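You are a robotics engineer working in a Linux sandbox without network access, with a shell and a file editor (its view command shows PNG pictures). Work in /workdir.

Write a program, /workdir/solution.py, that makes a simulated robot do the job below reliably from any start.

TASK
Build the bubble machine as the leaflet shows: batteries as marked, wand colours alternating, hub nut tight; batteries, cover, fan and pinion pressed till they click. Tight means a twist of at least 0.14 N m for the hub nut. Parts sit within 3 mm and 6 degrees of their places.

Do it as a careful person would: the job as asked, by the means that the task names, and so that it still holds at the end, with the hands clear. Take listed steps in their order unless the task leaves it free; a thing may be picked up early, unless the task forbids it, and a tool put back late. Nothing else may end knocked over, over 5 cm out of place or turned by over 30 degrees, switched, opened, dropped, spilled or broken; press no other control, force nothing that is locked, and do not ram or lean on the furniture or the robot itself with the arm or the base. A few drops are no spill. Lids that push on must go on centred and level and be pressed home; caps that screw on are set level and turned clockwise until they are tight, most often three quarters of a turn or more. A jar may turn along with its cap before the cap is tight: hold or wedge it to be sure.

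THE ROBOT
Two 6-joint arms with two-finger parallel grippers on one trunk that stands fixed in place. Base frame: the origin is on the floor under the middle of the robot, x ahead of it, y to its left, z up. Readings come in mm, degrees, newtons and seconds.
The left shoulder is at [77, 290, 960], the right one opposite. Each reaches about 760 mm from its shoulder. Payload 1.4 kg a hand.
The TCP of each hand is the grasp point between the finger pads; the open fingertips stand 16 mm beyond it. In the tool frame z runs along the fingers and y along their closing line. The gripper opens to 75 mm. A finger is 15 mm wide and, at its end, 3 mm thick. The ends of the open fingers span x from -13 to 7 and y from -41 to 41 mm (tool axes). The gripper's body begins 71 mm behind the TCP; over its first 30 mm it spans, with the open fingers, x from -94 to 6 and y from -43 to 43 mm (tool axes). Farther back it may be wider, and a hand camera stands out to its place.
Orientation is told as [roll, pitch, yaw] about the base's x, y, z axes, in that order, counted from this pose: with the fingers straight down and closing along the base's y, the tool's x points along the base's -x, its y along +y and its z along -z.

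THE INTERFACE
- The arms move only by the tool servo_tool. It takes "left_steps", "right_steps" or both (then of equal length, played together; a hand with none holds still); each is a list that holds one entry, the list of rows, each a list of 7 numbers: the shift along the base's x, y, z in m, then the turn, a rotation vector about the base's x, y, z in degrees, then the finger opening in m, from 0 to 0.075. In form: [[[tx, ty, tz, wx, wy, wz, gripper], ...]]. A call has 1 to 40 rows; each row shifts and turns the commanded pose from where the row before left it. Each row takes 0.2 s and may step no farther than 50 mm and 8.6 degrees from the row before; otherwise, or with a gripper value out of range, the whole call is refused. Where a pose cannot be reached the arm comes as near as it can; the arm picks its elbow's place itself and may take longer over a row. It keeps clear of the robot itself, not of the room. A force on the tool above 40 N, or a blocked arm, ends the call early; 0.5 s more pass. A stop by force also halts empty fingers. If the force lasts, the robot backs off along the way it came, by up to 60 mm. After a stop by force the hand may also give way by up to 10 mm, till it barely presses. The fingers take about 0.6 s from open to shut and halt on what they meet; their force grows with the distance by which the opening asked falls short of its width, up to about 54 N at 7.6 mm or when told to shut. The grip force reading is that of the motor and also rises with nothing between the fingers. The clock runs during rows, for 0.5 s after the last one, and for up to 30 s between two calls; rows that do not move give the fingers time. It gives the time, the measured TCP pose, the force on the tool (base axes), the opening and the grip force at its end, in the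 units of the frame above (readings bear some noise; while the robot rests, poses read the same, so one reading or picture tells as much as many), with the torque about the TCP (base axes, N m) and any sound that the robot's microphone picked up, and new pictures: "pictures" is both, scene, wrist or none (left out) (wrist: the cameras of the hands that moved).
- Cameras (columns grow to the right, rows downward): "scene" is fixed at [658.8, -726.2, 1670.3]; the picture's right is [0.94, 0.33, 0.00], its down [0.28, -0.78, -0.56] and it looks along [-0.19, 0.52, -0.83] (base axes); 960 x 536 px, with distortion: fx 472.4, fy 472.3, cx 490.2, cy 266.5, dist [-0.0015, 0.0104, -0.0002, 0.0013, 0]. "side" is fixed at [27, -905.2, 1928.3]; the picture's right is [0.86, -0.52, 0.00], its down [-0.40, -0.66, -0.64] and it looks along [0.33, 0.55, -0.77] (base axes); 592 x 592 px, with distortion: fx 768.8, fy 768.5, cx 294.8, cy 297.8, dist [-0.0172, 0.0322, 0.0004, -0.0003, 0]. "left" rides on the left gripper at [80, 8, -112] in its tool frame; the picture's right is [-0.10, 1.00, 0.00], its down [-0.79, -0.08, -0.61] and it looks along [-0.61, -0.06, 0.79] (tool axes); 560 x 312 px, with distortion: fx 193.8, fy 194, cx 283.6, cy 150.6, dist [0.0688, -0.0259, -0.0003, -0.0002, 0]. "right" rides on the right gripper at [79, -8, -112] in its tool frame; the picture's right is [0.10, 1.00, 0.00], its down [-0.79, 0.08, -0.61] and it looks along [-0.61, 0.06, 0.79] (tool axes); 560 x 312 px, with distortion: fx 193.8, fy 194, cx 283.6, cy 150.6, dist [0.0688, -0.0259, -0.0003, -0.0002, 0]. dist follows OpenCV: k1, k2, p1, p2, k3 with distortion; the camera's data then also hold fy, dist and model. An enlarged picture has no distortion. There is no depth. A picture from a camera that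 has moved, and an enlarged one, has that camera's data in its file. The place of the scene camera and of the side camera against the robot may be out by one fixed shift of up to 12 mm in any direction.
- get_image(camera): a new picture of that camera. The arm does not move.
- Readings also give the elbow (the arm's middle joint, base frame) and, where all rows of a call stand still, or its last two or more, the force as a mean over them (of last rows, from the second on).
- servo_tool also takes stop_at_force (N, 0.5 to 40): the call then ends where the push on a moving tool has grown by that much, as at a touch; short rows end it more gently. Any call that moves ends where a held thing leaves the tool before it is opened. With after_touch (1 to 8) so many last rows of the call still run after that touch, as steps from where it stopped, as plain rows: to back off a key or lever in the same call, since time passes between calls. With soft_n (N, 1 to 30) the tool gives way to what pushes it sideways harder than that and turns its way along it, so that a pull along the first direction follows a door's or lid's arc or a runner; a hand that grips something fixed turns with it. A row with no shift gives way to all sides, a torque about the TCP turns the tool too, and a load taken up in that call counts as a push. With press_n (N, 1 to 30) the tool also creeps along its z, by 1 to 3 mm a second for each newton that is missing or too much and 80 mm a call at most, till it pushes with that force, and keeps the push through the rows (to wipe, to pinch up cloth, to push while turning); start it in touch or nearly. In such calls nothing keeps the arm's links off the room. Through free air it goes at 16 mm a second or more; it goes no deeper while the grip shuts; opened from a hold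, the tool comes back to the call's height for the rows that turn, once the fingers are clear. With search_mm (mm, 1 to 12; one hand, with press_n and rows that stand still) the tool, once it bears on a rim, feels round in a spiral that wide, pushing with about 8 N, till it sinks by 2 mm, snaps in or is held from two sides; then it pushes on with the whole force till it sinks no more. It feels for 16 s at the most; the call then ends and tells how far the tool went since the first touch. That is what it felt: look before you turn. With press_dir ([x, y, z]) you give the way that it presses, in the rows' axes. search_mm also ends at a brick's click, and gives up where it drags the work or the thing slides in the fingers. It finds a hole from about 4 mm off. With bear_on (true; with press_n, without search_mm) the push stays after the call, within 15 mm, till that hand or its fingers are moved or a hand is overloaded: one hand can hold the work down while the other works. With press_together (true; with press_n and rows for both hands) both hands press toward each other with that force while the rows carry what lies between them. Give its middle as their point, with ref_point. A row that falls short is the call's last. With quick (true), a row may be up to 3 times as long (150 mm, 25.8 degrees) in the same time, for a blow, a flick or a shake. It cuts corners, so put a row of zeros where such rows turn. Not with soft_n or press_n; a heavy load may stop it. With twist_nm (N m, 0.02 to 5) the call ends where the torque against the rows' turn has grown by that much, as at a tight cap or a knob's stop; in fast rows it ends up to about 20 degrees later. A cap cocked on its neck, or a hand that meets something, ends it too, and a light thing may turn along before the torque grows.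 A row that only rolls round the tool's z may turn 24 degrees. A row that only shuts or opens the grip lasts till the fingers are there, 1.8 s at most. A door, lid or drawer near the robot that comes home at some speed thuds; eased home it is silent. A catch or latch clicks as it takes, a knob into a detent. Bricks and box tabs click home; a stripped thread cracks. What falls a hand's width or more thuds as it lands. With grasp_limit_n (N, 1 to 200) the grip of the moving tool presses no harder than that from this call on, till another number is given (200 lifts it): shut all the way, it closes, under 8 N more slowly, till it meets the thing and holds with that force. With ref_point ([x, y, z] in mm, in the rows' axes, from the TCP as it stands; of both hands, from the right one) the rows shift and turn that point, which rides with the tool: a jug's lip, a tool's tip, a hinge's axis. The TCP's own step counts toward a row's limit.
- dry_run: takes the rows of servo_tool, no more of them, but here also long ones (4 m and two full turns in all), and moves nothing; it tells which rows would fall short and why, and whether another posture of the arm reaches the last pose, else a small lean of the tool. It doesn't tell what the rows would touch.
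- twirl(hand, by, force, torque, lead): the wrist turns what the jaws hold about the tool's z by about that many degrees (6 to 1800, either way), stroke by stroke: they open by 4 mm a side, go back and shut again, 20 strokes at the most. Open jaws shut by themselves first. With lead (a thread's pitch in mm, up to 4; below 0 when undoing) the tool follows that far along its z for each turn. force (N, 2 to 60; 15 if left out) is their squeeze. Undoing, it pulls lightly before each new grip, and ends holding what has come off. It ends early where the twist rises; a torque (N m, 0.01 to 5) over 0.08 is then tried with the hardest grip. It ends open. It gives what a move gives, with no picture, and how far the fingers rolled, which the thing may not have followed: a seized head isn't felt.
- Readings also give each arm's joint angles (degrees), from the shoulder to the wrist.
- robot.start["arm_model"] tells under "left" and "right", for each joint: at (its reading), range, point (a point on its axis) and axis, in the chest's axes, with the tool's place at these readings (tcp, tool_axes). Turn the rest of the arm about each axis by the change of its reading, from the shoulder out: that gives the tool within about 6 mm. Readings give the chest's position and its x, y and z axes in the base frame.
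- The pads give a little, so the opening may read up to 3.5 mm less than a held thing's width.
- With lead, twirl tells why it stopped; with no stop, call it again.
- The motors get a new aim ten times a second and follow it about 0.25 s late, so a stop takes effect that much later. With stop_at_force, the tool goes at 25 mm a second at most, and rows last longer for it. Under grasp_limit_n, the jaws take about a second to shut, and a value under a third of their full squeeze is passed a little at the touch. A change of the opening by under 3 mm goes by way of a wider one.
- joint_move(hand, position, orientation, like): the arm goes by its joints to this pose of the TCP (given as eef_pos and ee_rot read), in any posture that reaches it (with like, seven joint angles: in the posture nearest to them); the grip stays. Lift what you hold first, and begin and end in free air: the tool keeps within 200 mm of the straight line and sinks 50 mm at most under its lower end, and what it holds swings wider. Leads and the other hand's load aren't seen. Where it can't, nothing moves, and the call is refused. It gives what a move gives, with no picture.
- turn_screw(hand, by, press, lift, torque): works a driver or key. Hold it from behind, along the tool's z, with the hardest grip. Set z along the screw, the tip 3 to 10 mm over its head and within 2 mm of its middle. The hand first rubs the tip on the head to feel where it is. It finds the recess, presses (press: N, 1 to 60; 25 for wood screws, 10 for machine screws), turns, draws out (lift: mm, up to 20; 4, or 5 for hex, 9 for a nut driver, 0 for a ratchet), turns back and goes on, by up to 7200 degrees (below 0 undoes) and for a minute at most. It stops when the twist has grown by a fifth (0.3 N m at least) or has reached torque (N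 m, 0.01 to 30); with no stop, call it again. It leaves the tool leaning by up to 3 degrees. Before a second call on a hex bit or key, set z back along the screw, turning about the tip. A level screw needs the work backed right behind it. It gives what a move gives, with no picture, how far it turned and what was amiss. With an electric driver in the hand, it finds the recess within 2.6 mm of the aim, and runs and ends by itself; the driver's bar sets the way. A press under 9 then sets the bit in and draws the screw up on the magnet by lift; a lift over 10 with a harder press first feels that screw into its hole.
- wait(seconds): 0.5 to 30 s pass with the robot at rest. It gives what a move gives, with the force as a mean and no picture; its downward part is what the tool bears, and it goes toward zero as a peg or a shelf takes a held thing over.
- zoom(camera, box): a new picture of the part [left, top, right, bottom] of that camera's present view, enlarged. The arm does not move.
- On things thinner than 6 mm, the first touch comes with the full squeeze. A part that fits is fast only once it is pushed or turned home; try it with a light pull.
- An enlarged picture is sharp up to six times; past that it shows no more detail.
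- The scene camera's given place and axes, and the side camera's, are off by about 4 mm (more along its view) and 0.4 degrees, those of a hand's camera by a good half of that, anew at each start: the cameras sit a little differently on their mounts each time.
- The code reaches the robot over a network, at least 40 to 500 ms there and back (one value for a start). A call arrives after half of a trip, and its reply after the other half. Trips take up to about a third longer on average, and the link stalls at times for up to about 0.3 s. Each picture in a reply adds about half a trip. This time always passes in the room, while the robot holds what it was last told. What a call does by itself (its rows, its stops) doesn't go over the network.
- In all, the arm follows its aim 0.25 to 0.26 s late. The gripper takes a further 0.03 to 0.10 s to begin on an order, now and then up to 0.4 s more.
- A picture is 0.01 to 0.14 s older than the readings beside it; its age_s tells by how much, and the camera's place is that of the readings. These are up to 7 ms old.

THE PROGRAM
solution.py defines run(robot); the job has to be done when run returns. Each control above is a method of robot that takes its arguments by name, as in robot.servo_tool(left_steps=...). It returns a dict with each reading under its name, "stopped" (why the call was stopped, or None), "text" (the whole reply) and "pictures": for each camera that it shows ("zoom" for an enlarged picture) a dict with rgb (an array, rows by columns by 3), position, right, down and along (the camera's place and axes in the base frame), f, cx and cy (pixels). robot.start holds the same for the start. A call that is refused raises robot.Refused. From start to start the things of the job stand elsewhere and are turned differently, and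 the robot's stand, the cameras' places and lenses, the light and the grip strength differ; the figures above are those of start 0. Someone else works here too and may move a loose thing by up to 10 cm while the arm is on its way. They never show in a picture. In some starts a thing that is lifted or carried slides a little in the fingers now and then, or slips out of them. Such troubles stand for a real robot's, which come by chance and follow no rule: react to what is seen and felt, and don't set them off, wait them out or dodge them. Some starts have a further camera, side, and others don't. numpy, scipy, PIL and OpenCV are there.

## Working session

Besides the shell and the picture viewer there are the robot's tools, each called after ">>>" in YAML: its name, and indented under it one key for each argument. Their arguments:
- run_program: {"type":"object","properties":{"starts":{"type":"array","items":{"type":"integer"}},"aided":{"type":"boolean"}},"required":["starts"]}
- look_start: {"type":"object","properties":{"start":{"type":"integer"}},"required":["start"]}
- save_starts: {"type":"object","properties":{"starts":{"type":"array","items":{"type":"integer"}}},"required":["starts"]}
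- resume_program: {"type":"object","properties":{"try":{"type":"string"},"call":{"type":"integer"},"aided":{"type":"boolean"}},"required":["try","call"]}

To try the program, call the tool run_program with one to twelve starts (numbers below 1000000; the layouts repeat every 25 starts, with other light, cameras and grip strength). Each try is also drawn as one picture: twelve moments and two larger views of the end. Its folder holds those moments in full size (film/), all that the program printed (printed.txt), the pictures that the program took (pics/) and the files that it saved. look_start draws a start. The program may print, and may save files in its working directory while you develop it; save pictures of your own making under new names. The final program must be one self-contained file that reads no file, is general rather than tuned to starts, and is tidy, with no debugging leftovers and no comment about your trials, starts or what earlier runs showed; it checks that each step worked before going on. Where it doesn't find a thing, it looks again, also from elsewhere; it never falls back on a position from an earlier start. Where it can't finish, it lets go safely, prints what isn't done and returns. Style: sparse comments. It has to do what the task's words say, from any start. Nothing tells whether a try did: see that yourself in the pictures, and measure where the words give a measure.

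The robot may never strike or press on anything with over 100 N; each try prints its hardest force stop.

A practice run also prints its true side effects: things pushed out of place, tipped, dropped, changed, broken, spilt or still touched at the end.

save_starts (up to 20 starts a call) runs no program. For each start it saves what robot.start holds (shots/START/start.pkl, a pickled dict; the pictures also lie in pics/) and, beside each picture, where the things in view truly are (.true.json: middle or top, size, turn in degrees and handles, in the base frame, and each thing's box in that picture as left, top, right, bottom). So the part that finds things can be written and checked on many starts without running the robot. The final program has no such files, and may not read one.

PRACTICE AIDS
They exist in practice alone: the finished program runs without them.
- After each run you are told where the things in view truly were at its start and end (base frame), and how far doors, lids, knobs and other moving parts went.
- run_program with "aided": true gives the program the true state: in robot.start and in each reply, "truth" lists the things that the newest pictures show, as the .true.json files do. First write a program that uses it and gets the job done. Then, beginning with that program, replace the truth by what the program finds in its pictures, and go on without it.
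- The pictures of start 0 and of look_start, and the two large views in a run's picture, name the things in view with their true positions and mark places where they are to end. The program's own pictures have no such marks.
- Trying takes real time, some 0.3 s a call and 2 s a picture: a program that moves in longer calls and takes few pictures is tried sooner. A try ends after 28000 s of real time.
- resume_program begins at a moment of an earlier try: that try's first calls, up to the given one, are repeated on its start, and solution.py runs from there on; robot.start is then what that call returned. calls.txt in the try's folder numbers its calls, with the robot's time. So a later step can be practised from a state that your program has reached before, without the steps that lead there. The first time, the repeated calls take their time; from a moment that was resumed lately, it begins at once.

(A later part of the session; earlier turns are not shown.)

```bash
cd /workdir && cat src/i_build.py
```

```text
# ---------------------------------------------------------------- building

class Builder(Bench):
    def prepare(self):
        self.survey()
        if not self.fitted:
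            raise Setback("the base is not to be seen")
        base = self.fitted[0]
        for arm in self.arms[::-1]:
            for _ in range(3):
                self.travel(arm, arm.facing(base.middle, heading(base.middle - SHOULDER[arm.hand]), 10, 330))
                known = arm.find_fingers() and self.calibrate(arm)
                log("flaws", None, known, arm.flaws, gap(arm.told_mount, arm.mount))  #D
                self.park(arm)
                if (self.check_base() or 0) < 6 and known:
                    break
            else:
                raise Setback(f"the {arm.hand} hand's camera does not find the base")
        self.area = cv2.convexHull(np.float32([thing.middle[:2] for thing in self.things]))[:, 0]

    def around(self, thing, distance):
        return [each for each in self.things if norm(each.middle - thing.middle) < distance + each.kind.radius]

    def besides(self, thing):
        return [each for each in self.things if each is not thing]

    def measure(self, arm, thing, doubt):
        """Corrects a loose thing's pose by a close look."""
        kind = thing.kind
        view = arm.look(carry(thing.T, kind.points), 3 + 2 * doubt)
        others = [each.body for each in self.around(thing, 130) if each is not thing]
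        if len(outline(view, [thing.body], others)[0]) < 60:
            log("HIDDEN")  #D
            return
        frame = shift(*thing.middle)
        spin = 4 * (len(kind.yaws(thing.T, 30)) > 1)
        fit = Fit([view], [thing.body], frame, [doubt, doubt, min(doubt, 2.5), 0.4, 0.4, spin], others)
        scale = view.scale(thing.middle)
        fit.search(2 * doubt * scale, keep=2, cell=max(scale / 2, 1))
        if kind.teeth:
            fit = Fit([view], [(kind.detail, fit.placed()[0][1])], fit.placed()[0][1], [1, 1, 1, 0.4, 0.4, 20], others)
            fit.search(scale, [np.r_[np.zeros(5), k * 90 / kind.teeth] for k in range(-2, 2)], 3, widths=(0.5, 0.3, 0.2))
        elif kind.detail is not kind.shape:
            fit.bodies = [(kind.detail, thing.T)]
            fit.refine((0.5, 0.3))
        log("measure", fit, kind.name)  #D
        if fit.score < 0.3:
            self.loose.remove(thing)
            raise Setback("it is not where it was")
        seen = fit.placed()[0][1]
        change = gap(thing.T @ shift(*kind.middle), seen @ shift(*kind.middle))
        thing.T = moved(thing.T @ shift(*kind.middle), change * (1, 1, 0, 0, 0, 1)) @ shift(*-kind.middle)
        arm.assume(thing.T @ inv(seen) @ arm.pose())

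    def pick(self, thing, move):
        """Grips a thing; gives the pose that it is to be brought to."""
        arm, kind, grip = move.arm, thing.kind, move.grip
        planned, before = thing.T, self.around(thing, 90)
        top = carry(thing.T, kind.points)[:, 2].max() - carry(move.take, TIP)[:, 2].min()
        arm.opening = 75.0
        self.travel(arm, shift(z=top + 22) @ move.take, land=False)
        view = arm.look()
        self.locate(arm, [view], self.around(thing, 200), 4)
        self.review(view)
        if set(self.around(thing, 90)) != set(before):
            raise Setback("something has been moved")
        arm.opening = min(grip.width + 2 * grip.room, 75)
        for height, doubt in ((top + 6, 4), (3, 2), (0, 1), (0, 1)):
            self.measure(arm, thing, doubt)
            take = kind.nearest(thing.T, planned) @ inv(planned) @ move.take
            for k in range(1 if height else 6):
                miss = carry(take, PAD) - carry(arm.pose(), PAD)
                log("pick miss", None, miss, arm.force)  #D
                if norm(miss) < 1.2 + 0.15 * k:
                    break
                arm.go(shift(z=height) @ take, pace=9, rest=1)
            if height == k == 0:
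                break
        if norm(carry(take, PAD) - carry(arm.pose(), PAD)) > 4:
            raise Setback("the hand does not get to it")
        hold = inv(arm.pose()) @ thing.T
        arm.grip(0, grasp_limit_n=30)
        log("gripped", None, arm.width, grip.width, arm.force)  #D
        self.loose.remove(thing)
        if abs(arm.width - grip.width + 1) > 2.5:
            raise Setback("the grip missed")
        ideal = inv(take) @ thing.T
        off = gap(shift(*PAD), hold @ inv(ideal) @ shift(*PAD))
        arm.load = Thing(kind, moved(shift(*PAD), off * (1, 0, 1, 0, 1, 0)) @ shift(*-PAD) @ ideal)
        return move.give @ ideal

    def drag(self, thing):
        """Pulls a thing that no grip reaches nearer with a fingertip."""
        arm, T, pull = plan_drag(thing, self.arms, self.besides(thing))
        log("DRAG", None, thing.kind.name, arm.solve(T), pull, carry(inv(thing.T) @ T, TIP.mean(0)))  #D
        hold, tip = inv(thing.T) @ T, TIP.mean(0)
        arm.opening = 75.0
        self.travel(arm, tool(thing.middle + 60 * UP, heading(thing.middle - SHOULDER[arm.hand]), 45))
        self.measure(arm, thing, 5)
        T = thing.T @ hold
        arm.opening = 0.0
        self.travel(arm, shift(z=14) @ T)
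        arm.go(shift(z=-2) @ T, tip, 4)
        arm.push(tip, 5)
        log("touch", None, gap(T, arm.pose()), arm.force)  #D
        self.loose.remove(thing)
        arm.push(tip, 5, path=arm.line(arm.pose(), shift(*pull) @ arm.pose(), 4))
        log("pulled", None, gap(T, arm.pose()), arm.force)  #D
        arm.go(shift(z=20) @ arm.pose(), pace=5)

    def gauge_load(self, arm, views, doubt):
        """Measures the part's place in the hand, where it may have slid."""
        frame = arm.pose() @ shift(*PAD)
        fit = Fit(views, [(arm.load.kind.detail, arm.held().T)], frame, [doubt, 0.3, doubt, 0.7, 2 * doubt, 0.7],
                  [thing.body for thing in self.fitted])
        fit.refine((1.0, 0.6, 0.35, 0.25))
        if fit.score < 0.75 * arm.load.score:
            slid = Fit(views, fit.bodies, frame, [7, 0.3, 7, 0.7, 10, 0.7], fit.blockers)
            starts = [np.r_[depth * arm.mount[:3, 2] * (1, 0, 1), 0, tilt, 0] for depth in (-6, 0, 6) for tilt in range(-21, 22, 7)]
            scale = views[0].scale(pos(frame))
            slid.search(10 * scale, starts, 4, max(scale / 2, 1), (3, 2, 1.3, 0.8, 0.5, 0.35, 0.25))
            log("slid?", slid)  #D
            if slid.score > max(1.25 * fit.score, 0.38) and arm.between_pads(Thing(arm.load.kind, slid.placed()[0][1])):
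                fit = slid
        log("in hand", fit, arm.load.kind.name)  #D
        arm.load.T, arm.load.score = inv(arm.pose()) @ fit.placed()[0][1], fit.score

    def sight(self, arm, points, watcher, doubt):
        """Close views of these points, with the hands' places measured over the machine."""
        views = [arm.look(points, 12)]
        if doubt > 1:
            views.append(arm.look())
        fit = self.locate(arm, views[::-1], self.fitted, doubt)
        if doubt > 1:
            if fit.score < 0.25:
                raise Setback("the machine is not where it was")
            T = arm.pose()
            arm.learn(T, 4 * inv(fit.information))
            arm.assume(T)
        views = views[:1]
        if watcher:
            view = watcher.look(points, 25)
            arm.mask_hand(view)
            if self.locate(watcher, [view], self.fitted, doubt).score > 0.3:
                views.append(view)
        return views

    def aim(self, arm, parent, place, watcher, doubt):
        """Measures the held part and what it goes on; gives its seat."""
        points = np.vstack([carry(T, arm.load.kind.points) for T in (arm.held().T, parent.T @ place)])
        views = self.sight(arm, points, watcher, doubt)
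        self.gauge_load(arm, views, doubt)
        if parent.parent:
            fit = Fit(views, [parent.body], parent.T, [0.4, 0.4, 0, 0, 0, doubt * bool(parent.kind.period)],
                      [each.body for each in self.besides(parent) + [arm.held()]]).refine((1.0, 0.6, 0.35, 0.25))
            log("parent", fit)  #D
            self.displace(parent, fit.change())
        return parent.T @ place

    def lower(self, arm, goal, entry):
        """Lowers the part step by step till it bears on something; tells how far above its goal that is."""
        T, point = goal @ inv(arm.load.T), pos(arm.load.T)
        height = aim = arm.held().T[2, 3] - goal[2, 3]
        while aim > -4 and height - aim < 5:
            aim = max(aim - (3.5 if height > entry - 2 else 9), -4)
            arm.go(shift(z=aim) @ T, point, 4)
            height = arm.held().T[2, 3] - goal[2, 3]
            log("lower", None, float(aim), gap(goal, arm.held().T), arm.force)  #D
        return height

    def press(self, arm, goal):
        """Presses the part home; tells whether it went."""
        kind = arm.load.kind
        for force in (5, 10, 15, 20, 25) if kind.clicks else (5, 9):
            arm.push(pos(arm.load.T), force)
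            height = arm.held().T[2, 3] - goal[2, 3]
            log("press", None, force, gap(goal, arm.held().T), arm.force, arm.moment)  #D
            if "snap" in arm.heard if kind.clicks else height < 1.2:
                return True
            if not -5 < height < kind.entry - 2:
                break
        return False

    def insert(self, arm, parent, place):
        """Brings the held part to its place on the parent, and keeps hold of it."""
        kind = arm.load.kind
        self.travel(arm, shift(z=kind.entry + 20) @ parent.T @ place @ inv(arm.load.T), land=False)
        self.follow_base(arm)
        self.gauge_load(arm, [arm.look(carry(arm.held().T, kind.points), 12)], 2)
        place = inv(parent.T) @ best_pose(arm, [parent.T @ place], self.things, True)
        self.travel(arm, shift(z=kind.entry + 10) @ parent.T @ place @ inv(arm.load.T))
        watcher = self.watch(arm, arm.held())
        arm.heard = ""
        for attempt in range(10):
            if attempt % 2 == 0:
                goal = self.aim(arm, parent, place, watcher, 1 if attempt else 3)
            log("aim", None, gap(goal, arm.held().T), arm.force)  #D
            dither = shift(*carry(rz(137 * attempt), (0.8 * (attempt > 3), 0, 0)))
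            arm.go(shift(z=kind.entry + 5) @ dither @ goal @ inv(arm.load.T), pos(arm.load.T), 4, 1)
            if attempt == 0:
                goal = self.aim(arm, parent, place, None, 0.7)
            self.lower(arm, dither @ goal, kind.entry)
            if self.press(arm, goal):
                arm.push(pos(arm.load.T), 1)
                goal = self.aim(arm, parent, place, watcher, 1)
                log("seated", None, gap(goal, arm.held().T), arm.force)  #D
                if kind.clicks or arm.held().T[2, 3] - goal[2, 3] < 2:
                    return goal, watcher
            log("PECK", None, kind.name)  #D
            arm.go(shift(z=kind.entry + 8) @ goal @ inv(arm.load.T), pos(arm.load.T), 4, 1)
        raise Setback("it does not go in")

    def release(self, arm):
        thing, arm.load = arm.held(), None
        arm.grip(arm.width + 5)
        top = carry(thing.T, thing.kind.points)[:, 2].max() - carry(arm.pose(), TIP)[:, 2].min()
        arm.go(shift(z=top + 8) @ arm.pose(), pace=6)
        return thing

    def confirm(self, arm, watcher, thing, goal):
        """Measures a part that has been let go, if need be from further sides, and takes it into the machine."""
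        kind = thing.kind
        for yaw in (None, 0, 30):
            if yaw is not None:
                arm.opening = 75.0
                yaw = heading(thing.middle - SHOULDER[arm.hand]) + yaw * np.sign(SHOULDER[arm.hand][1])
                self.travel(arm, arm.facing(thing.middle, yaw, 18, 200))
                watcher = self.watch(arm, thing)
            views = self.sight(arm, carry(thing.T, kind.points), watcher, 1 if yaw is None else 3)
            fit = Fit(views, [(kind.detail, thing.T)], thing.T, [2, 2, 2, 3, 3, 3], [each.body for each in self.fitted])
            seen = fit.refine((1.5, 1.0, 0.6, 0.35, 0.25)).placed()[0][1]
            off = gap(kind.nearest(goal, seen), seen)
            log("RESULT", fit, kind.name, off)  #D
            if fit.score > 0.25 and norm(off[:3]) < 2.6 and norm(off[3:]) < 5:
                thing.T = moved(kind.nearest(goal, seen), off * (0.6, 0.6, 0, 0, 0, 1))
                self.fitted.append(thing)
                return
        if fit.score > 0.35:
            self.loose.append(Thing(kind, seen))
        raise Setback("it does not sit right")

    def put_down(self, arm, poses):
        kind = arm.load.kind
        goal = best_pose(arm, poses, self.things)
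        self.travel(arm, shift(z=25) @ goal @ inv(arm.load.T), land=False)
        view = arm.look()
        self.locate(arm, [view], self.around(arm.held(), 200), 4)
        self.gauge_load(arm, [arm.look(carry(arm.held().T, kind.points), 12)], 2)
        arm.go(shift(z=10) @ goal @ inv(arm.load.T))
        self.lower(arm, goal, 0)
        thing = self.release(arm)
        thing.T = shift(*(pos(thing.T) - pos(goal))[:2]) @ goal
        self.loose.append(thing)

    def stroke(self, arm, seat, hold):
        """The headings, clockwise, through which an arm can turn the nut in this hold."""
        lean = heading((seat @ hold)[:3, 1]) - 90
        yaws = heading(pos(seat) - SHOULDER[arm.hand]) - lean + np.arange(80, -81, -4)
        tools = seat @ rz(yaws) @ hold
        good = (arm.spare(tools) > 6) & (arm.solve(tools)[:, 2] > KINK + 22)
        runs = np.split(np.arange(len(yaws)), np.flatnonzero(np.diff(good)) + 1)
        return yaws[max(runs, key=lambda run: good[run].sum())] if good.any() else yaws[:0]

    def tighten(self, arm, end):
        """Turns the gripped nut clockwise toward the pose end; tells whether it became tight."""
        point, hold = pos(arm.load.T), inv(arm.load.T)
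        for _ in range(12):
            left = wrap(yaw_of(arm.held().T) - yaw_of(end) - 90) + 90
            if left > 4:
                try:
                    path = [arm.solve(end @ rz(yaw) @ hold) for yaw in np.linspace(left, 0, int(left / 4) + 2)[1:]]
                    arm.push(point, 6, path=path, twist_nm=0.15)
                except Setback as why:
                    if "torque" not in str(why):
                        raise
                left = wrap(yaw_of(arm.held().T) - yaw_of(end) - 90) + 90
            twists = [0.0]
            for step in range(1, 14):
                arm.push(point, 9, path=[arm.solve(end @ rz(left - 1 - step) @ hold)])
                twists.append(arm.moment[2] - np.cross(arm.pose()[:3, :3] @ point / 1000, arm.force)[2])
                log("creep", None, float(left), step, twists[-1], arm.width)  #D
                if min(twists[-2:]) > TIGHT + 0.09:
                    return True
                if step > 1 and max(twists[-2:]) < 0.1:
                    break
            if left < 15:
                break
        return False

    def screw(self, arm, seat):
        """Runs the gripped nut down its thread, stroke by stroke, till it is tight."""
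        base = self.fitted[0]
        place = inv(base.T) @ seat
        self.park(self.other(arm))
        best = max(NUT.grips, key=lambda grip: len(self.stroke(arm, seat, grip.tool)) - 9 * grip.cost - 6 * abs(grip.tool[2, 0] + 0.3))
        for _ in range(45):
            height = min(arm.held().T[2, 3] - seat[2, 3], 0)
            yaws = self.stroke(arm, seat, inv(arm.load.T))
            log("STROKE", None, float(height), len(yaws), arm.width)  #D
            tight = len(yaws) and self.tighten(arm, seat @ shift(z=height) @ rz(yaws[-1]))
            arm.push(pos(arm.load.T), 1)
            seat = self.aim(arm, base, place, None, 1)
            if tight:
                return seat @ shift(z=-THREAD_LENGTH)
            nut = seat @ shift(z=np.clip(arm.held().T[2, 3] - seat[2, 3], -THREAD_LENGTH, 0))
            take = nut @ rz(self.stroke(arm, seat, best.tool)[0]) @ best.tool
            back = wrap(heading(take[:3, 1]) - heading(arm.pose()[:3, 1]) - 90) + 90
            arm.load = None
            arm.grip(best.width + 12)
            arm.follow([arm.solve(nut @ shift(z=2) @ rz(-yaw) @ inv(nut) @ take) for yaw in np.linspace(back, 0, 24)], rest=1)
            self.sight(arm, carry(nut, NUT.points), None, 2)
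            for k in range(5):
                arm.go(take, rest=1)
                if norm(carry(take, PAD) - carry(arm.pose(), PAD)) < 1 + 0.2 * k:
                    break
            arm.grip(0, grasp_limit_n=40)
            arm.load = Thing(NUT, inv(arm.pose()) @ nut, 0.5)
            seat = self.aim(arm, base, place, None, 1)
        raise Setback("the nut does not get tight")

    def recover(self):
        """Sets down what a hand still holds and takes the hands clear."""
        for arm in self.arms:
            if arm.load and arm.width > 1.5:
                try:
                    self.put_down(arm, resting_poses(arm.held(), self.things, self.area))
                except Setback as why:
                    log("SETBACK again", None, why)  #D
            arm.load = None
            if arm.opening == 0:
                arm.grip(arm.width + 8)

    def hemmed_in(self):
        """The parts that will be out of reach by their turn, since the growing machine stands in the way."""
        machine, rest, found = self.fitted[:1], list(self.loose), []
        for kind, parent, place in STEPS:
            seat = next(each.T for each in machine if each.kind is parent) @ place
            moves, thing = self.choose(rest, kind, seat, machine)
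            if thing:
                rest.remove(thing)
                x, y, _ = carry(inv(machine[0].T), thing.middle)
                if x > 60 and -170 < y < 240 and (not moves or moves[0].cost > 20):
                    found.append(thing)
            machine.append(Thing(kind, seat))
        return found

    def choose(self, loose, kind, seat, machine):
        """Of the loose things of a kind, the one that is easiest to bring to a seat, and the moves for it."""
        plans = [(plan(thing, seat, self.arms, machine + [each for each in loose if each is not thing], self.area), thing)
                 for thing in loose if thing.kind is kind]
        return min(plans, key=lambda each: each[0][-1].cost if each[0] else np.inf, default=([], None))

    def fetch(self, kind):
        """Brings the farthest part of a kind round to the front."""
        thing = max((each for each in self.loose if each.kind is kind), key=lambda each: each.middle[0])
        self.hint = thing.middle
        move = plan_fetch(thing, self.arms, self.besides(thing), self.area)
        log("FETCH", None, kind.name, move and move.cost)  #D
        if move is None:
            self.drag(thing)
            return False
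        self.put_down(move.arm, [self.pick(thing, move)])
        return True

    def fit_part(self, kind, parent_kind, place):
        """Makes the next move with a part; tells whether the part is in its place after it."""
        parent = next(thing for thing in self.fitted if thing.kind is parent_kind)
        moves, thing = self.choose(self.loose, kind, parent.T @ place, self.fitted)
        log("PLAN", None, kind.name, [(m.arm.hand, m.grip.width, round(m.cost, 1), m.arm.solve(m.take).round(), m.arm.solve(m.give).round()) for m in moves])  #D
        self.hint = thing.middle
        if not moves:
            self.drag(thing)
            return False
        arm, goal = moves[0].arm, self.pick(thing, moves[0])
        if len(moves) > 1:
            self.put_down(arm, [goal])
            return False
        goal, watcher = self.insert(arm, parent, inv(parent.T) @ kind.nearest(parent.T @ place, goal))
        if kind is NUT:
            goal = self.screw(arm, goal)
            watcher = self.watch(arm, arm.held())
        thing, self.hint = self.release(arm), pos(goal)
        thing.parent = parent
        self.confirm(arm, watcher, thing, goal)
        return True

    def persist(self, action, kind, *details):
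        """Repeats an action on a part till it is done, finding the part anew after a setback. Gives the last trouble."""
        self.hint, trouble = None, "it could not be brought there"
        for _ in range(12):
            try:
                self.seek(kind, self.hint)
                if all(each.kind is not kind for each in self.loose):
                    return "it is not to be found"
                if action(kind, *details):
                    return None
            except Setback as why:
                log("SETBACK", None, why)  #D
                trouble = str(why)
                self.hint = next((arm.held().middle for arm in self.arms if arm.load), self.hint)
                self.recover()
                self.check_base()
        return trouble


def run(robot):
    builder = Builder(robot)
    builder.prepare()
    for thing in builder.hemmed_in():
        checkpoint(builder)  #D
        builder.persist(builder.fetch, thing.kind)
    for step in STEPS:
        checkpoint(builder)  #D
        trouble = builder.persist(builder.fit_part, *step)
        if trouble:
            print(f"Not done from the {step[0].name} on: {trouble}.")
            break
    for arm in builder.arms:
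        builder.park(arm)
```

```bash
cd /workdir && cat src/h_bench.py src/e_find.py
```

```text
# ---------------------------------------------------------------- the work bench

SURE = 0.25
ELBOW_ROOM = 170.0
PARKS = ({"left": ((220, 480, 990), 40), "right": ((220, -480, 990), -40)},
         {"left": ((230, 240, 1000), -15), "right": ((190, -130, 1000), 50)})


class Bench:
    """Keeps track of what stands where, and brings the arms from place to place."""

    def __init__(self, robot):
        self.robot = robot
        self.arms = [Arm(robot, hand) for hand in HANDS]
        self.cameras = {name: View(picture) for name, picture in robot.start["pictures"].items() if name not in HANDS}
        self.registered = set()
        self.fitted, self.loose = [], []

    @property
    def things(self):
        return self.fitted + self.loose

    def other(self, arm):
        return self.arms[arm is self.arms[0]]

    def apart(self, arm, path):
        """How near an arm comes to the other one along these joint angles."""
        there = self.other(arm).bones().reshape(-1, 1, 3)
        return min(norm(arm.bones(q).reshape(-1, 3) - there, axis=2).min() for q in path)

    def room(self, arm, T):
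        """The gap that the hand and its load keep from the table and from all on it."""
        points = hand_points(max(arm.width, arm.opening))[::3]
        if arm.load:
            points = np.vstack([points, carry(arm.load.T, arm.load.kind.points)])
        points = carry(T, points)
        return min(clearance(points, self.things).min(), points[:, 2].min() - TABLE - 42)

    def travel(self, arm, goal, land=True):
        """Up, across and, to land, down."""
        start = arm.pose()
        for height in np.arange(min(start[2, 3], goal[2, 3], 985), 1000, 15):
            over = [shift(z=max(height - T[2, 3], 0)) @ T for T in (start, arm.nudge @ goal)]
            ends = [arm.solve(arm.within_reach(T)) for T in over]
            across = list(np.linspace(*ends, int(abs(ends[1] - ends[0]).max() / 2.5) + 2))
            if all(self.room(arm, arm.pose(q)) > 16 for q in across):
                break
        across = [arm.solve(arm.within_reach(arm.pose(q))) for q in across]
        legs = [[arm.q] + arm.line(start, over[0], 8), across, across[-1:] + arm.line(over[1], arm.nudge @ goal, 8)]
        if self.apart(arm, sum(legs, [])) < min(ELBOW_ROOM, self.apart(arm, [arm.q]) - 3):
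            self.park(self.other(arm))
        path = [q for leg in legs[:2 + land] if abs(leg[-1] - leg[0]).max() > 0.05 for q in arm.glide(leg)]
        if norm(pos(goal) - pos(start)) > 100:
            arm.nudge = np.eye(4)
        arm.follow(path, rest=2)

    def park(self, arm, parks=PARKS[0]):
        goal = tool(*parks[arm.hand])
        if norm(pos(goal) - pos(arm.pose())) > 30:
            self.travel(arm, goal)

    def locate(self, arm, views, things, doubt):
        """Measures where a hand is among these things and puts its views right; doubt is about how many mm it is off."""
        things = things or self.fitted
        blockers = [each.held().body for each in self.arms if each.load]
        scale = views[0].f[0] / np.mean([norm(thing.middle - pos(views[0].T)) for thing in things])
        best = None
        for doubt, heights in ((doubt, [0]), (9, [-10, 0, 10])):
            fit = Fit(views, [thing.body for thing in things], shift(*pos(arm.pose())), np.repeat((doubt, doubt / 5), 3), blockers)
            if doubt > 1:
                fit.search(2.5 * doubt * scale, [np.r_[0, 0, z, 0, 0, 0] for z in heights], 1 + len(heights),
                           max(scale / 1.5, 1), (doubt / 3, 1.2, 0.8, 0.5, 0.35))
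            else:
                fit.refine((1.0, 0.6, 0.35))
            log("locate", fit, arm.hand, doubt)  #D
            if best is None or fit.score > max(0.3, 1.25 * best.score):
                best = fit
            if best.score > 0.38:
                break
        if best.score > 0.25:
            arm.assume(inv(best.change()) @ arm.pose())
            for view in views:
                view.T = inv(best.change()) @ view.T
        return best

    def displace(self, thing, change):
        """Moves a part of the machine with all that stands on it."""
        thing.T = change @ thing.T
        for each in self.fitted:
            if each.parent is thing:
                self.displace(each, change)

    def base_shift(self, view):
        """How a view shows the machine to have been shifted, and about how far; None if it does not show it."""
        base = self.fitted[0]
        scale = view.scale(base.middle)
        blockers = [arm.held().body for arm in self.arms if arm.load]
        for reach, yaws in ((12, [0]), (115, range(-42, 43, 6))):
            sigma = [reach, reach, view.doubt, view.doubt / 5, view.doubt / 5, reach / 4]
            fit = Fit([view], [thing.body for thing in self.fitted], shift(*base.middle), sigma, blockers)
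            fit.search(reach * scale, [np.r_[np.zeros(5), yaw] for yaw in yaws], 2 + len(yaws) // 5, max(1.5 * scale, 1),
                       (3, 2, 1.3, 0.8, 0.5))
            log("base", fit)  #D
            if fit.score > 0.33 and fit.count > 120:
                return fit.change(fit.d * (1, 1, 0, 0, 0, 1)), norm(fit.d[[0, 1, 5]] * (1, 1, 3))
        return None

    def check_base(self):
        """Notes where the fixed cameras show the machine; tells how far it has been shifted, or None if it is hidden."""
        for camera in sorted(self.registered):
            box = self.cameras[camera].box(carry(self.fitted[0].T, BASE.points), 80)
            seen = self.base_shift(self.overlook(camera, box))
            if seen:
                if seen[1] > 3:
                    log("BASE MOVED", None, seen[1])  #D
                    self.displace(self.fitted[0], seen[0])
                return seen[1]
        return None

    def follow_base(self, arm):
        """Makes sure that the machine stands where a hand above it expects it."""
        seen = self.base_shift(arm.look())
        if (not seen or seen[1] > 6) and self.check_base() is None:
            seen = self.base_shift(arm.look())
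            if not seen:
                raise Setback("the machine is not where it was")
            if seen[1] > 9:
                log("BASE MOVED by hand", None, seen[1])  #D
                self.displace(self.fitted[0], seen[0])

    def calibrate(self, arm):
        """Learns an arm's flaws by looking at the base from several sides."""
        arm.forget()
        base = self.fitted[0]
        radial = heading(base.middle - SHOULDER[arm.hand])
        side = np.sign(SHOULDER[arm.hand][1])
        good = 0
        for yaw, lean, distance in ((0, 10, 290), (35, 15, 240), (-30, 10, 240), (0, 30, 260), (15, 0, 260), (-15, 20, 250)):
            self.travel(arm, arm.facing(base.middle, radial + side * yaw, lean, distance + 40 * (good == 0)))
            view = arm.look()
            fit = Fit([view], [base.body], shift(*pos(arm.pose())), [20, 20, 15, 5, 5, 5])
            turns = itertools.product((-4, 0, 4), repeat=3) if good < 2 else [(0, 0, 0)]
            fit.search(45 if good < 2 else 15, [np.r_[0, 0, 0, w] for w in turns], 5, widths=(4, 3, 2, 1.3, 0.8, 0.5))
            log("calibrate", fit, arm.hand)  #D
            if fit.score < 0.3:
                continue
            arm.assume(inv(fit.change()) @ arm.pose())
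            view.T = inv(fit.change()) @ view.T
            fit = self.locate(arm, [view, arm.look(base.middle[None], 70)], [base], 5)
            if fit.score > 0.35:
                arm.learn(arm.pose(), 4 * inv(fit.information))
                good += 1
            if good == 4:
                break
        return good > 2

    def watch(self, worker, thing):
        """Brings the other hand's camera to where it sees a thing from the side; None if there is no such place."""
        arm = self.other(worker)
        sight = unit(pos(worker.pose() @ worker.mount) - thing.middle)
        points = carry(thing.T, thing.kind.points[::4])

        def cost(T):
            q, eye = arm.solve(T), pos(T @ arm.mount)
            ahead = unit(carry(inv(T @ arm.mount), thing.middle))
            if arm.spare(T) < 6 or abs(ahead[0]) > 0.17 or ahead[2] < 0.95 or self.apart(arm, [q]) < ELBOW_ROOM + 10:
                return np.inf
            return 2 * (unit(eye - thing.middle) @ sight) ** 2 + norm(eye - thing.middle) / 300 + 2 * hidden(points, eye, self.fitted).mean()

        poses = [arm.facing(thing.middle, *how) for how in itertools.product(range(-120, 121, 15), (8, 22), (290, 340, 400))]
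        costs = [cost(T) for T in poses]
        now = cost(arm.pose())
        for k in np.argsort(costs):
            if costs[k] + 0.4 >= now:
                break
            if self.room(arm, poses[k]) > 20 and self.apart(arm, np.linspace(arm.q, arm.solve(poses[k]), 12)[1:]) > ELBOW_ROOM:
                self.travel(arm, poses[k])
                return arm
        return arm if now < np.inf else None

    def overlook(self, camera, box):
        view = View(self.robot.zoom(camera=camera, box=box)["pictures"]["zoom"])
        view.T, view.doubt = self.cameras[camera].T, 0.0
        for arm in self.arms:
            arm.mask_arm(view)
        return view

    def register(self, camera):
        """Finds the base in a fixed camera's picture, and by it the camera's true place."""
        wide = View(self.robot.get_image(camera=camera)["pictures"][camera])
        for arm in self.arms:
            arm.mask_arm(wide)
        for guess in self.fitted[:1] or spot(wide, [BASE])[:3]:
            base = Thing(BASE, shift(z=TABLE + DECK - guess.T[2, 3]) @ upright(guess.T))
            view = self.overlook(camera, wide.box(carry(base.T, BASE.points), 30))
            fit = Fit([view], [base.body], view.T, [8, 8, 12, 0.6, 0.6, 0.6]).search(
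                35 * view.scale(base.middle), cell=2.0, widths=(3, 2, 1.3, 0.8, 0.5, 0.35))
            log("register", fit, camera)  #D
            if fit.score > 0.3:
                self.cameras[camera].T = inv(fit.change()) @ view.T
                self.registered.add(camera)
                self.fitted = self.fitted or [base]
                return

    def missing(self):
        """The kinds of which fewer have been found than the kit has."""
        found = collections.Counter(thing.kind for thing in self.things if thing.score > SURE)
        return list(collections.Counter(step[0] for step in STEPS) - found)

    def review(self, view, near=None, toppled=False):
        """Forgets the things that a view shows to be gone, and adds those that were missing."""
        shares = colour_shares(view.rgb)
        for thing in list(self.loose):
            if in_view(view, thing, self.things) > 0.9 and view.scale(thing.middle) > 0.75:
                inside = silhouette(view, thing)
                if sum(shares[name][inside] for name in thing.kind.colours).mean() < 0.15 < 0.6 < shares["table"][inside].mean():
                    log("gone", None, thing.kind.name)  #D
                    self.loose.remove(thing)
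        sure = [thing for thing in self.things if thing.score > SURE]
        found = [thing for thing in spot(view, self.missing(), sure, near, toppled) if thing.score > 0.16]
        wanted = collections.Counter(step[0] for step in STEPS) - collections.Counter(each.kind for each in self.fitted)
        things = [each for each in self.loose if each in sure] + distinct([each for each in self.loose if each not in sure] + found)
        self.loose = [each for kind, n in wanted.items() for each in [thing for thing in things if thing.kind is kind][:n]]

    def scan(self, camera, toppled):
        """Looks over the table through a fixed camera, tile by tile."""
        wide = self.cameras[camera]
        grid = np.array(list(itertools.product(range(220, 821, 30), range(-750, 751, 30), [TABLE])))
        grid = grid[np.min([norm((grid - SHOULDER[hand])[:, :2], axis=1) for hand in HANDS], 0) < 790]
        grid = grid[wide.shows(wide.project(grid), 12)]
        grid = grid[norm(grid - self.fitted[0].middle, axis=1).argsort()]
        pixels = wide.project(grid)
        size = wide.size * min(wide.scale(grid[0]) / 1.3, 0.9)
        covers = (abs(pixels[:, None] - pixels) < size / 2 - 35 * wide.scale(grid)[:, None]).all(2)
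        left = np.linspace(1, 0.1, len(grid)) ** 2
        while (covers @ left).any() and self.missing():
            best = (covers @ left).argmax()
            left[covers[best]] = 0
            corner = np.clip(pixels[best] - size / 2, 0, wide.size - size)
            self.review(self.overlook(camera, [int(n) for n in np.r_[corner, corner + size]]), toppled=toppled)

    def peek(self, point):
        """Looks at a place from near by."""
        arm = min(self.arms, key=lambda arm: norm(point - SHOULDER[arm.hand]))
        way = point - SHOULDER[arm.hand]
        arm.opening = 75.0
        self.travel(arm, arm.facing(point, heading(way), np.interp(norm(way[:2]), (380, 680), (0, 32)), 250, 0.25))
        view = arm.look()
        self.locate(arm, [view], [each for each in self.things if norm(each.middle - point) < 250], 4)
        self.review(arm.look(point[None], 70), toppled=True)
        self.review(view, toppled=True)
        return arm

    def survey(self, toppled=False):
        """Looks for the base and for all parts that are missing, with the arms out of the way."""
        for parks in PARKS:
            for arm in self.arms:
                self.park(arm, parks)
            for camera in self.cameras:
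                if camera not in self.registered and (not self.fitted or self.check_base() is not None):
                    self.register(camera)
            seen = self.fitted and self.check_base() is not None
            for camera in sorted(self.registered):
                self.scan(camera, toppled)
            if seen and not self.missing():
                return

    def seek(self, kind, hint=None):
        """Looks for a part: where it was last, then from above, then all over the table from near by."""
        def lacking():
            return kind in self.missing()

        if hint is not None and lacking():
            self.peek(np.r_[hint[:2], TABLE + 10])
        if lacking():
            self.survey(True)
        places = [*carry(self.fitted[0].T, [(-90, 30, 0), (0, -130, 0), (100, 30, 0), (0, 190, 0)]),
                  *itertools.product((350, 580), (-560, -320, 240, 480), [TABLE])]
        for place in places:
            if lacking():
                self.peek(np.array(place, float))


# ---------------------------------------------------------------- finding parts

# Blueness and greenness, as logarithms of ratios of the colour channels.
COLOURS = {"table": (0.15, 0.17), "plain": (0.05, -0.01), "yellow": (-1.05, 0.4), "orange": (-1.2, 0.02),
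           "copper": (-0.7, 0.11), "red": (-1.0, -0.38), "pink": (-0.25, -0.35), "purple": (0.42, -0.4),
           "navy": (0.9, -0.14), "blue": (1.1, 0.08), "teal": (1.0, 0.46), "green": (0.27, 0.52)}


def colour_shares(rgb):
    """For each named colour, how likely each pixel is to show it."""
    r, g, b = cv2.split(np.log(cv2.GaussianBlur(rgb.astype(np.float32), (0, 0), 0.7) + 12))
    blueness, greenness = b - r, g - (r + b) / 2
    shares = {}
    for name, centre in COLOURS.items():
        spread = np.diag([0.15, 0.04]) ** 2 + (name != "table") * 0.07 * np.outer(centre, centre)
        (uu, uv), (_, vv) = inv(spread).tolist()
        u, v = blueness - centre[0], greenness - centre[1]
        miss = uu * u * u + 2 * uv * u * v + vv * v * v
        shares[name] = (1 + miss / 10) ** -6 / float(np.sqrt(np.linalg.det(spread)))
    total = sum(shares.values())
    return {name: share / total for name, share in shares.items()}


class Thing:
    def __init__(self, kind, T, score=1.0):
        self.kind, self.T, self.score = kind, T, score
        self.parent = None

    @property
    def body(self):
        return self.kind.shape, self.T

    @property
    def middle(self):
        return carry(self.T, self.kind.middle)


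def silhouette(view, thing, grow=0.0):
    """The pixels, as indices into the picture, that a thing covers."""
    box = view.project(carry(thing.T, thing.kind.points))
    pad = (grow + 6) * view.scale(thing.middle) + 2
    low = np.clip(box.min(0) - pad, 0, view.size).astype(int)
    high = np.clip(box.max(0) + pad, 0, view.size).astype(int)
    mask = np.zeros(view.blind.shape, bool)
    if (high > low).all():
        rows, columns = np.mgrid[low[1]:high[1], low[0]:high[0]]
        back = inv(thing.T)
        behind = carry(back, view.on_plane(np.c_[columns.ravel(), rows.ravel()], TABLE - 30))
        mask[rows, columns] = thing.kind.shape.hides(behind, carry(back, pos(view.T)), grow).reshape(rows.shape)
    return mask


def hidden(points, eye, things):
    """Which of these points the things hide from an eye."""
    centre = points.mean(0)
    way, spread = eye - centre, norm(points - centre, axis=1).max()
    found = np.zeros(len(points), bool)
    for thing in things:
        off = thing.middle - centre
        if norm(off - way * np.clip(off @ way / (way @ way), 0, 1)) < thing.kind.radius + spread:
            found |= thing.kind.shape.hides(carry(inv(thing.T), points), carry(inv(thing.T), eye))
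    return found


def in_view(view, thing, others):
    """The share of a thing that a view shows."""
    points, eye = carry(thing.T, thing.kind.points[::3]), pos(view.T)
    seen = view.shows(view.project(points)) & ((points - eye) @ view.T[:3, 2] > 25)
    return (seen & ~hidden(points, eye, [other for other in others if other is not thing])).mean()


def likeness(view, shares, free, thing):
    """How well a thing's silhouette is filled with its colours and set off from what lies round it."""
    blur = 1 / view.scale(thing.middle)
    inside = silhouette(view, thing) & free
    around = silhouette(view, thing, 5 + 2 * blur) & ~silhouette(view, thing, 2 + blur) & free
    if inside.sum() < 12 or around.sum() < 12:
        return 0.0
    filled = sum(shares[name][inside] for name in thing.kind.colours).mean()
    spilt = sum(shares[name][around] for name in {"plain", *thing.kind.colours}).mean()
    return float(np.sqrt(filled) * (1 - spilt) ** 2)


def right_way_round(view, thing):
    """Turns a battery so that its plus end is the less blue one."""
    if thing.kind is BATTERY:
        ends = view.project(carry(thing.T, [(0, 0, 17), (0, 0, -17)]))
        plus, minus = (np.log(cv2.getRectSubPix(view.rgb, (7, 7), tuple(end)).mean((0, 1)) + 12) for end in ends)
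        if plus[2] - plus[0] > minus[2] - minus[0]:
            thing.T = moved(thing.T, np.array([0, 0, 0, 0, 0, 180]))
    return thing


def spot(view, kinds, known=(), near=None, toppled=False):
    """The things of these kinds that lie on the table in a view; near is a point and a distance from it."""
    shares = colour_shares(view.rgb)
    free = view.blind == 0
    for thing in known:
        free &= ~silhouette(view, thing, 3.0)
    found = []
    for kind in kinds:
        mask = ((sum(shares[name] for name in kind.colours) > 0.4) & free).astype(np.uint8)
        _, _, stats, centres = cv2.connectedComponentsWithStats(cv2.morphologyEx(mask, cv2.MORPH_CLOSE, np.ones((3, 3))))
        for area, centre in zip(stats[1:, 4], centres[1:]):
            for rest in kind.rests if toppled else kind.rests[:1]:
                middle = carry(rest, kind.middle)
                at = view.on_plane(centre, TABLE + middle[2])[0]
                size = kind.radius * view.scale(at)
                within = norm(at[:2] - near[0][:2]) < near[1] if near else 120 < at[0] < 900 and abs(at[1]) < 850
                if not within or not max(0.2 * size ** 2, 12) < area < 5 * size ** 2:
                    continue
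                yaws = kind.yaws(rest, 12)
                sigma = [25, 25, view.doubt, 0.3, 0.3, 1e3 if len(yaws) > 1 else 0]
                cell = max(1.0, size / 22)
                fit = Fit([view], [(kind.shape, shift(*(at - middle)) @ rest)], shift(*at), sigma,
                          [thing.body for thing in known])
                fit.search(0.6 * size, [np.r_[np.zeros(5), yaw] for yaw in yaws], min(len(yaws), 2), cell,
                           (0.06 * kind.radius, 1.2, 0.6))
                thing = right_way_round(view, Thing(kind, fit.placed()[0][1]))
                thing.score = fit.score * likeness(view, shares, free, thing) * in_view(view, thing, ()) ** 3
                found.append(thing)
    return distinct(thing for thing in found if thing.score > 0.1)


def distinct(things):
    kept = []
    for thing in sorted(things, key=lambda thing: -thing.score):
        if all(norm((thing.middle - other.middle)[:2]) > 0.5 * (thing.kind.radius + other.kind.radius) for other in kept):
            kept.append(thing)
    return kept
```

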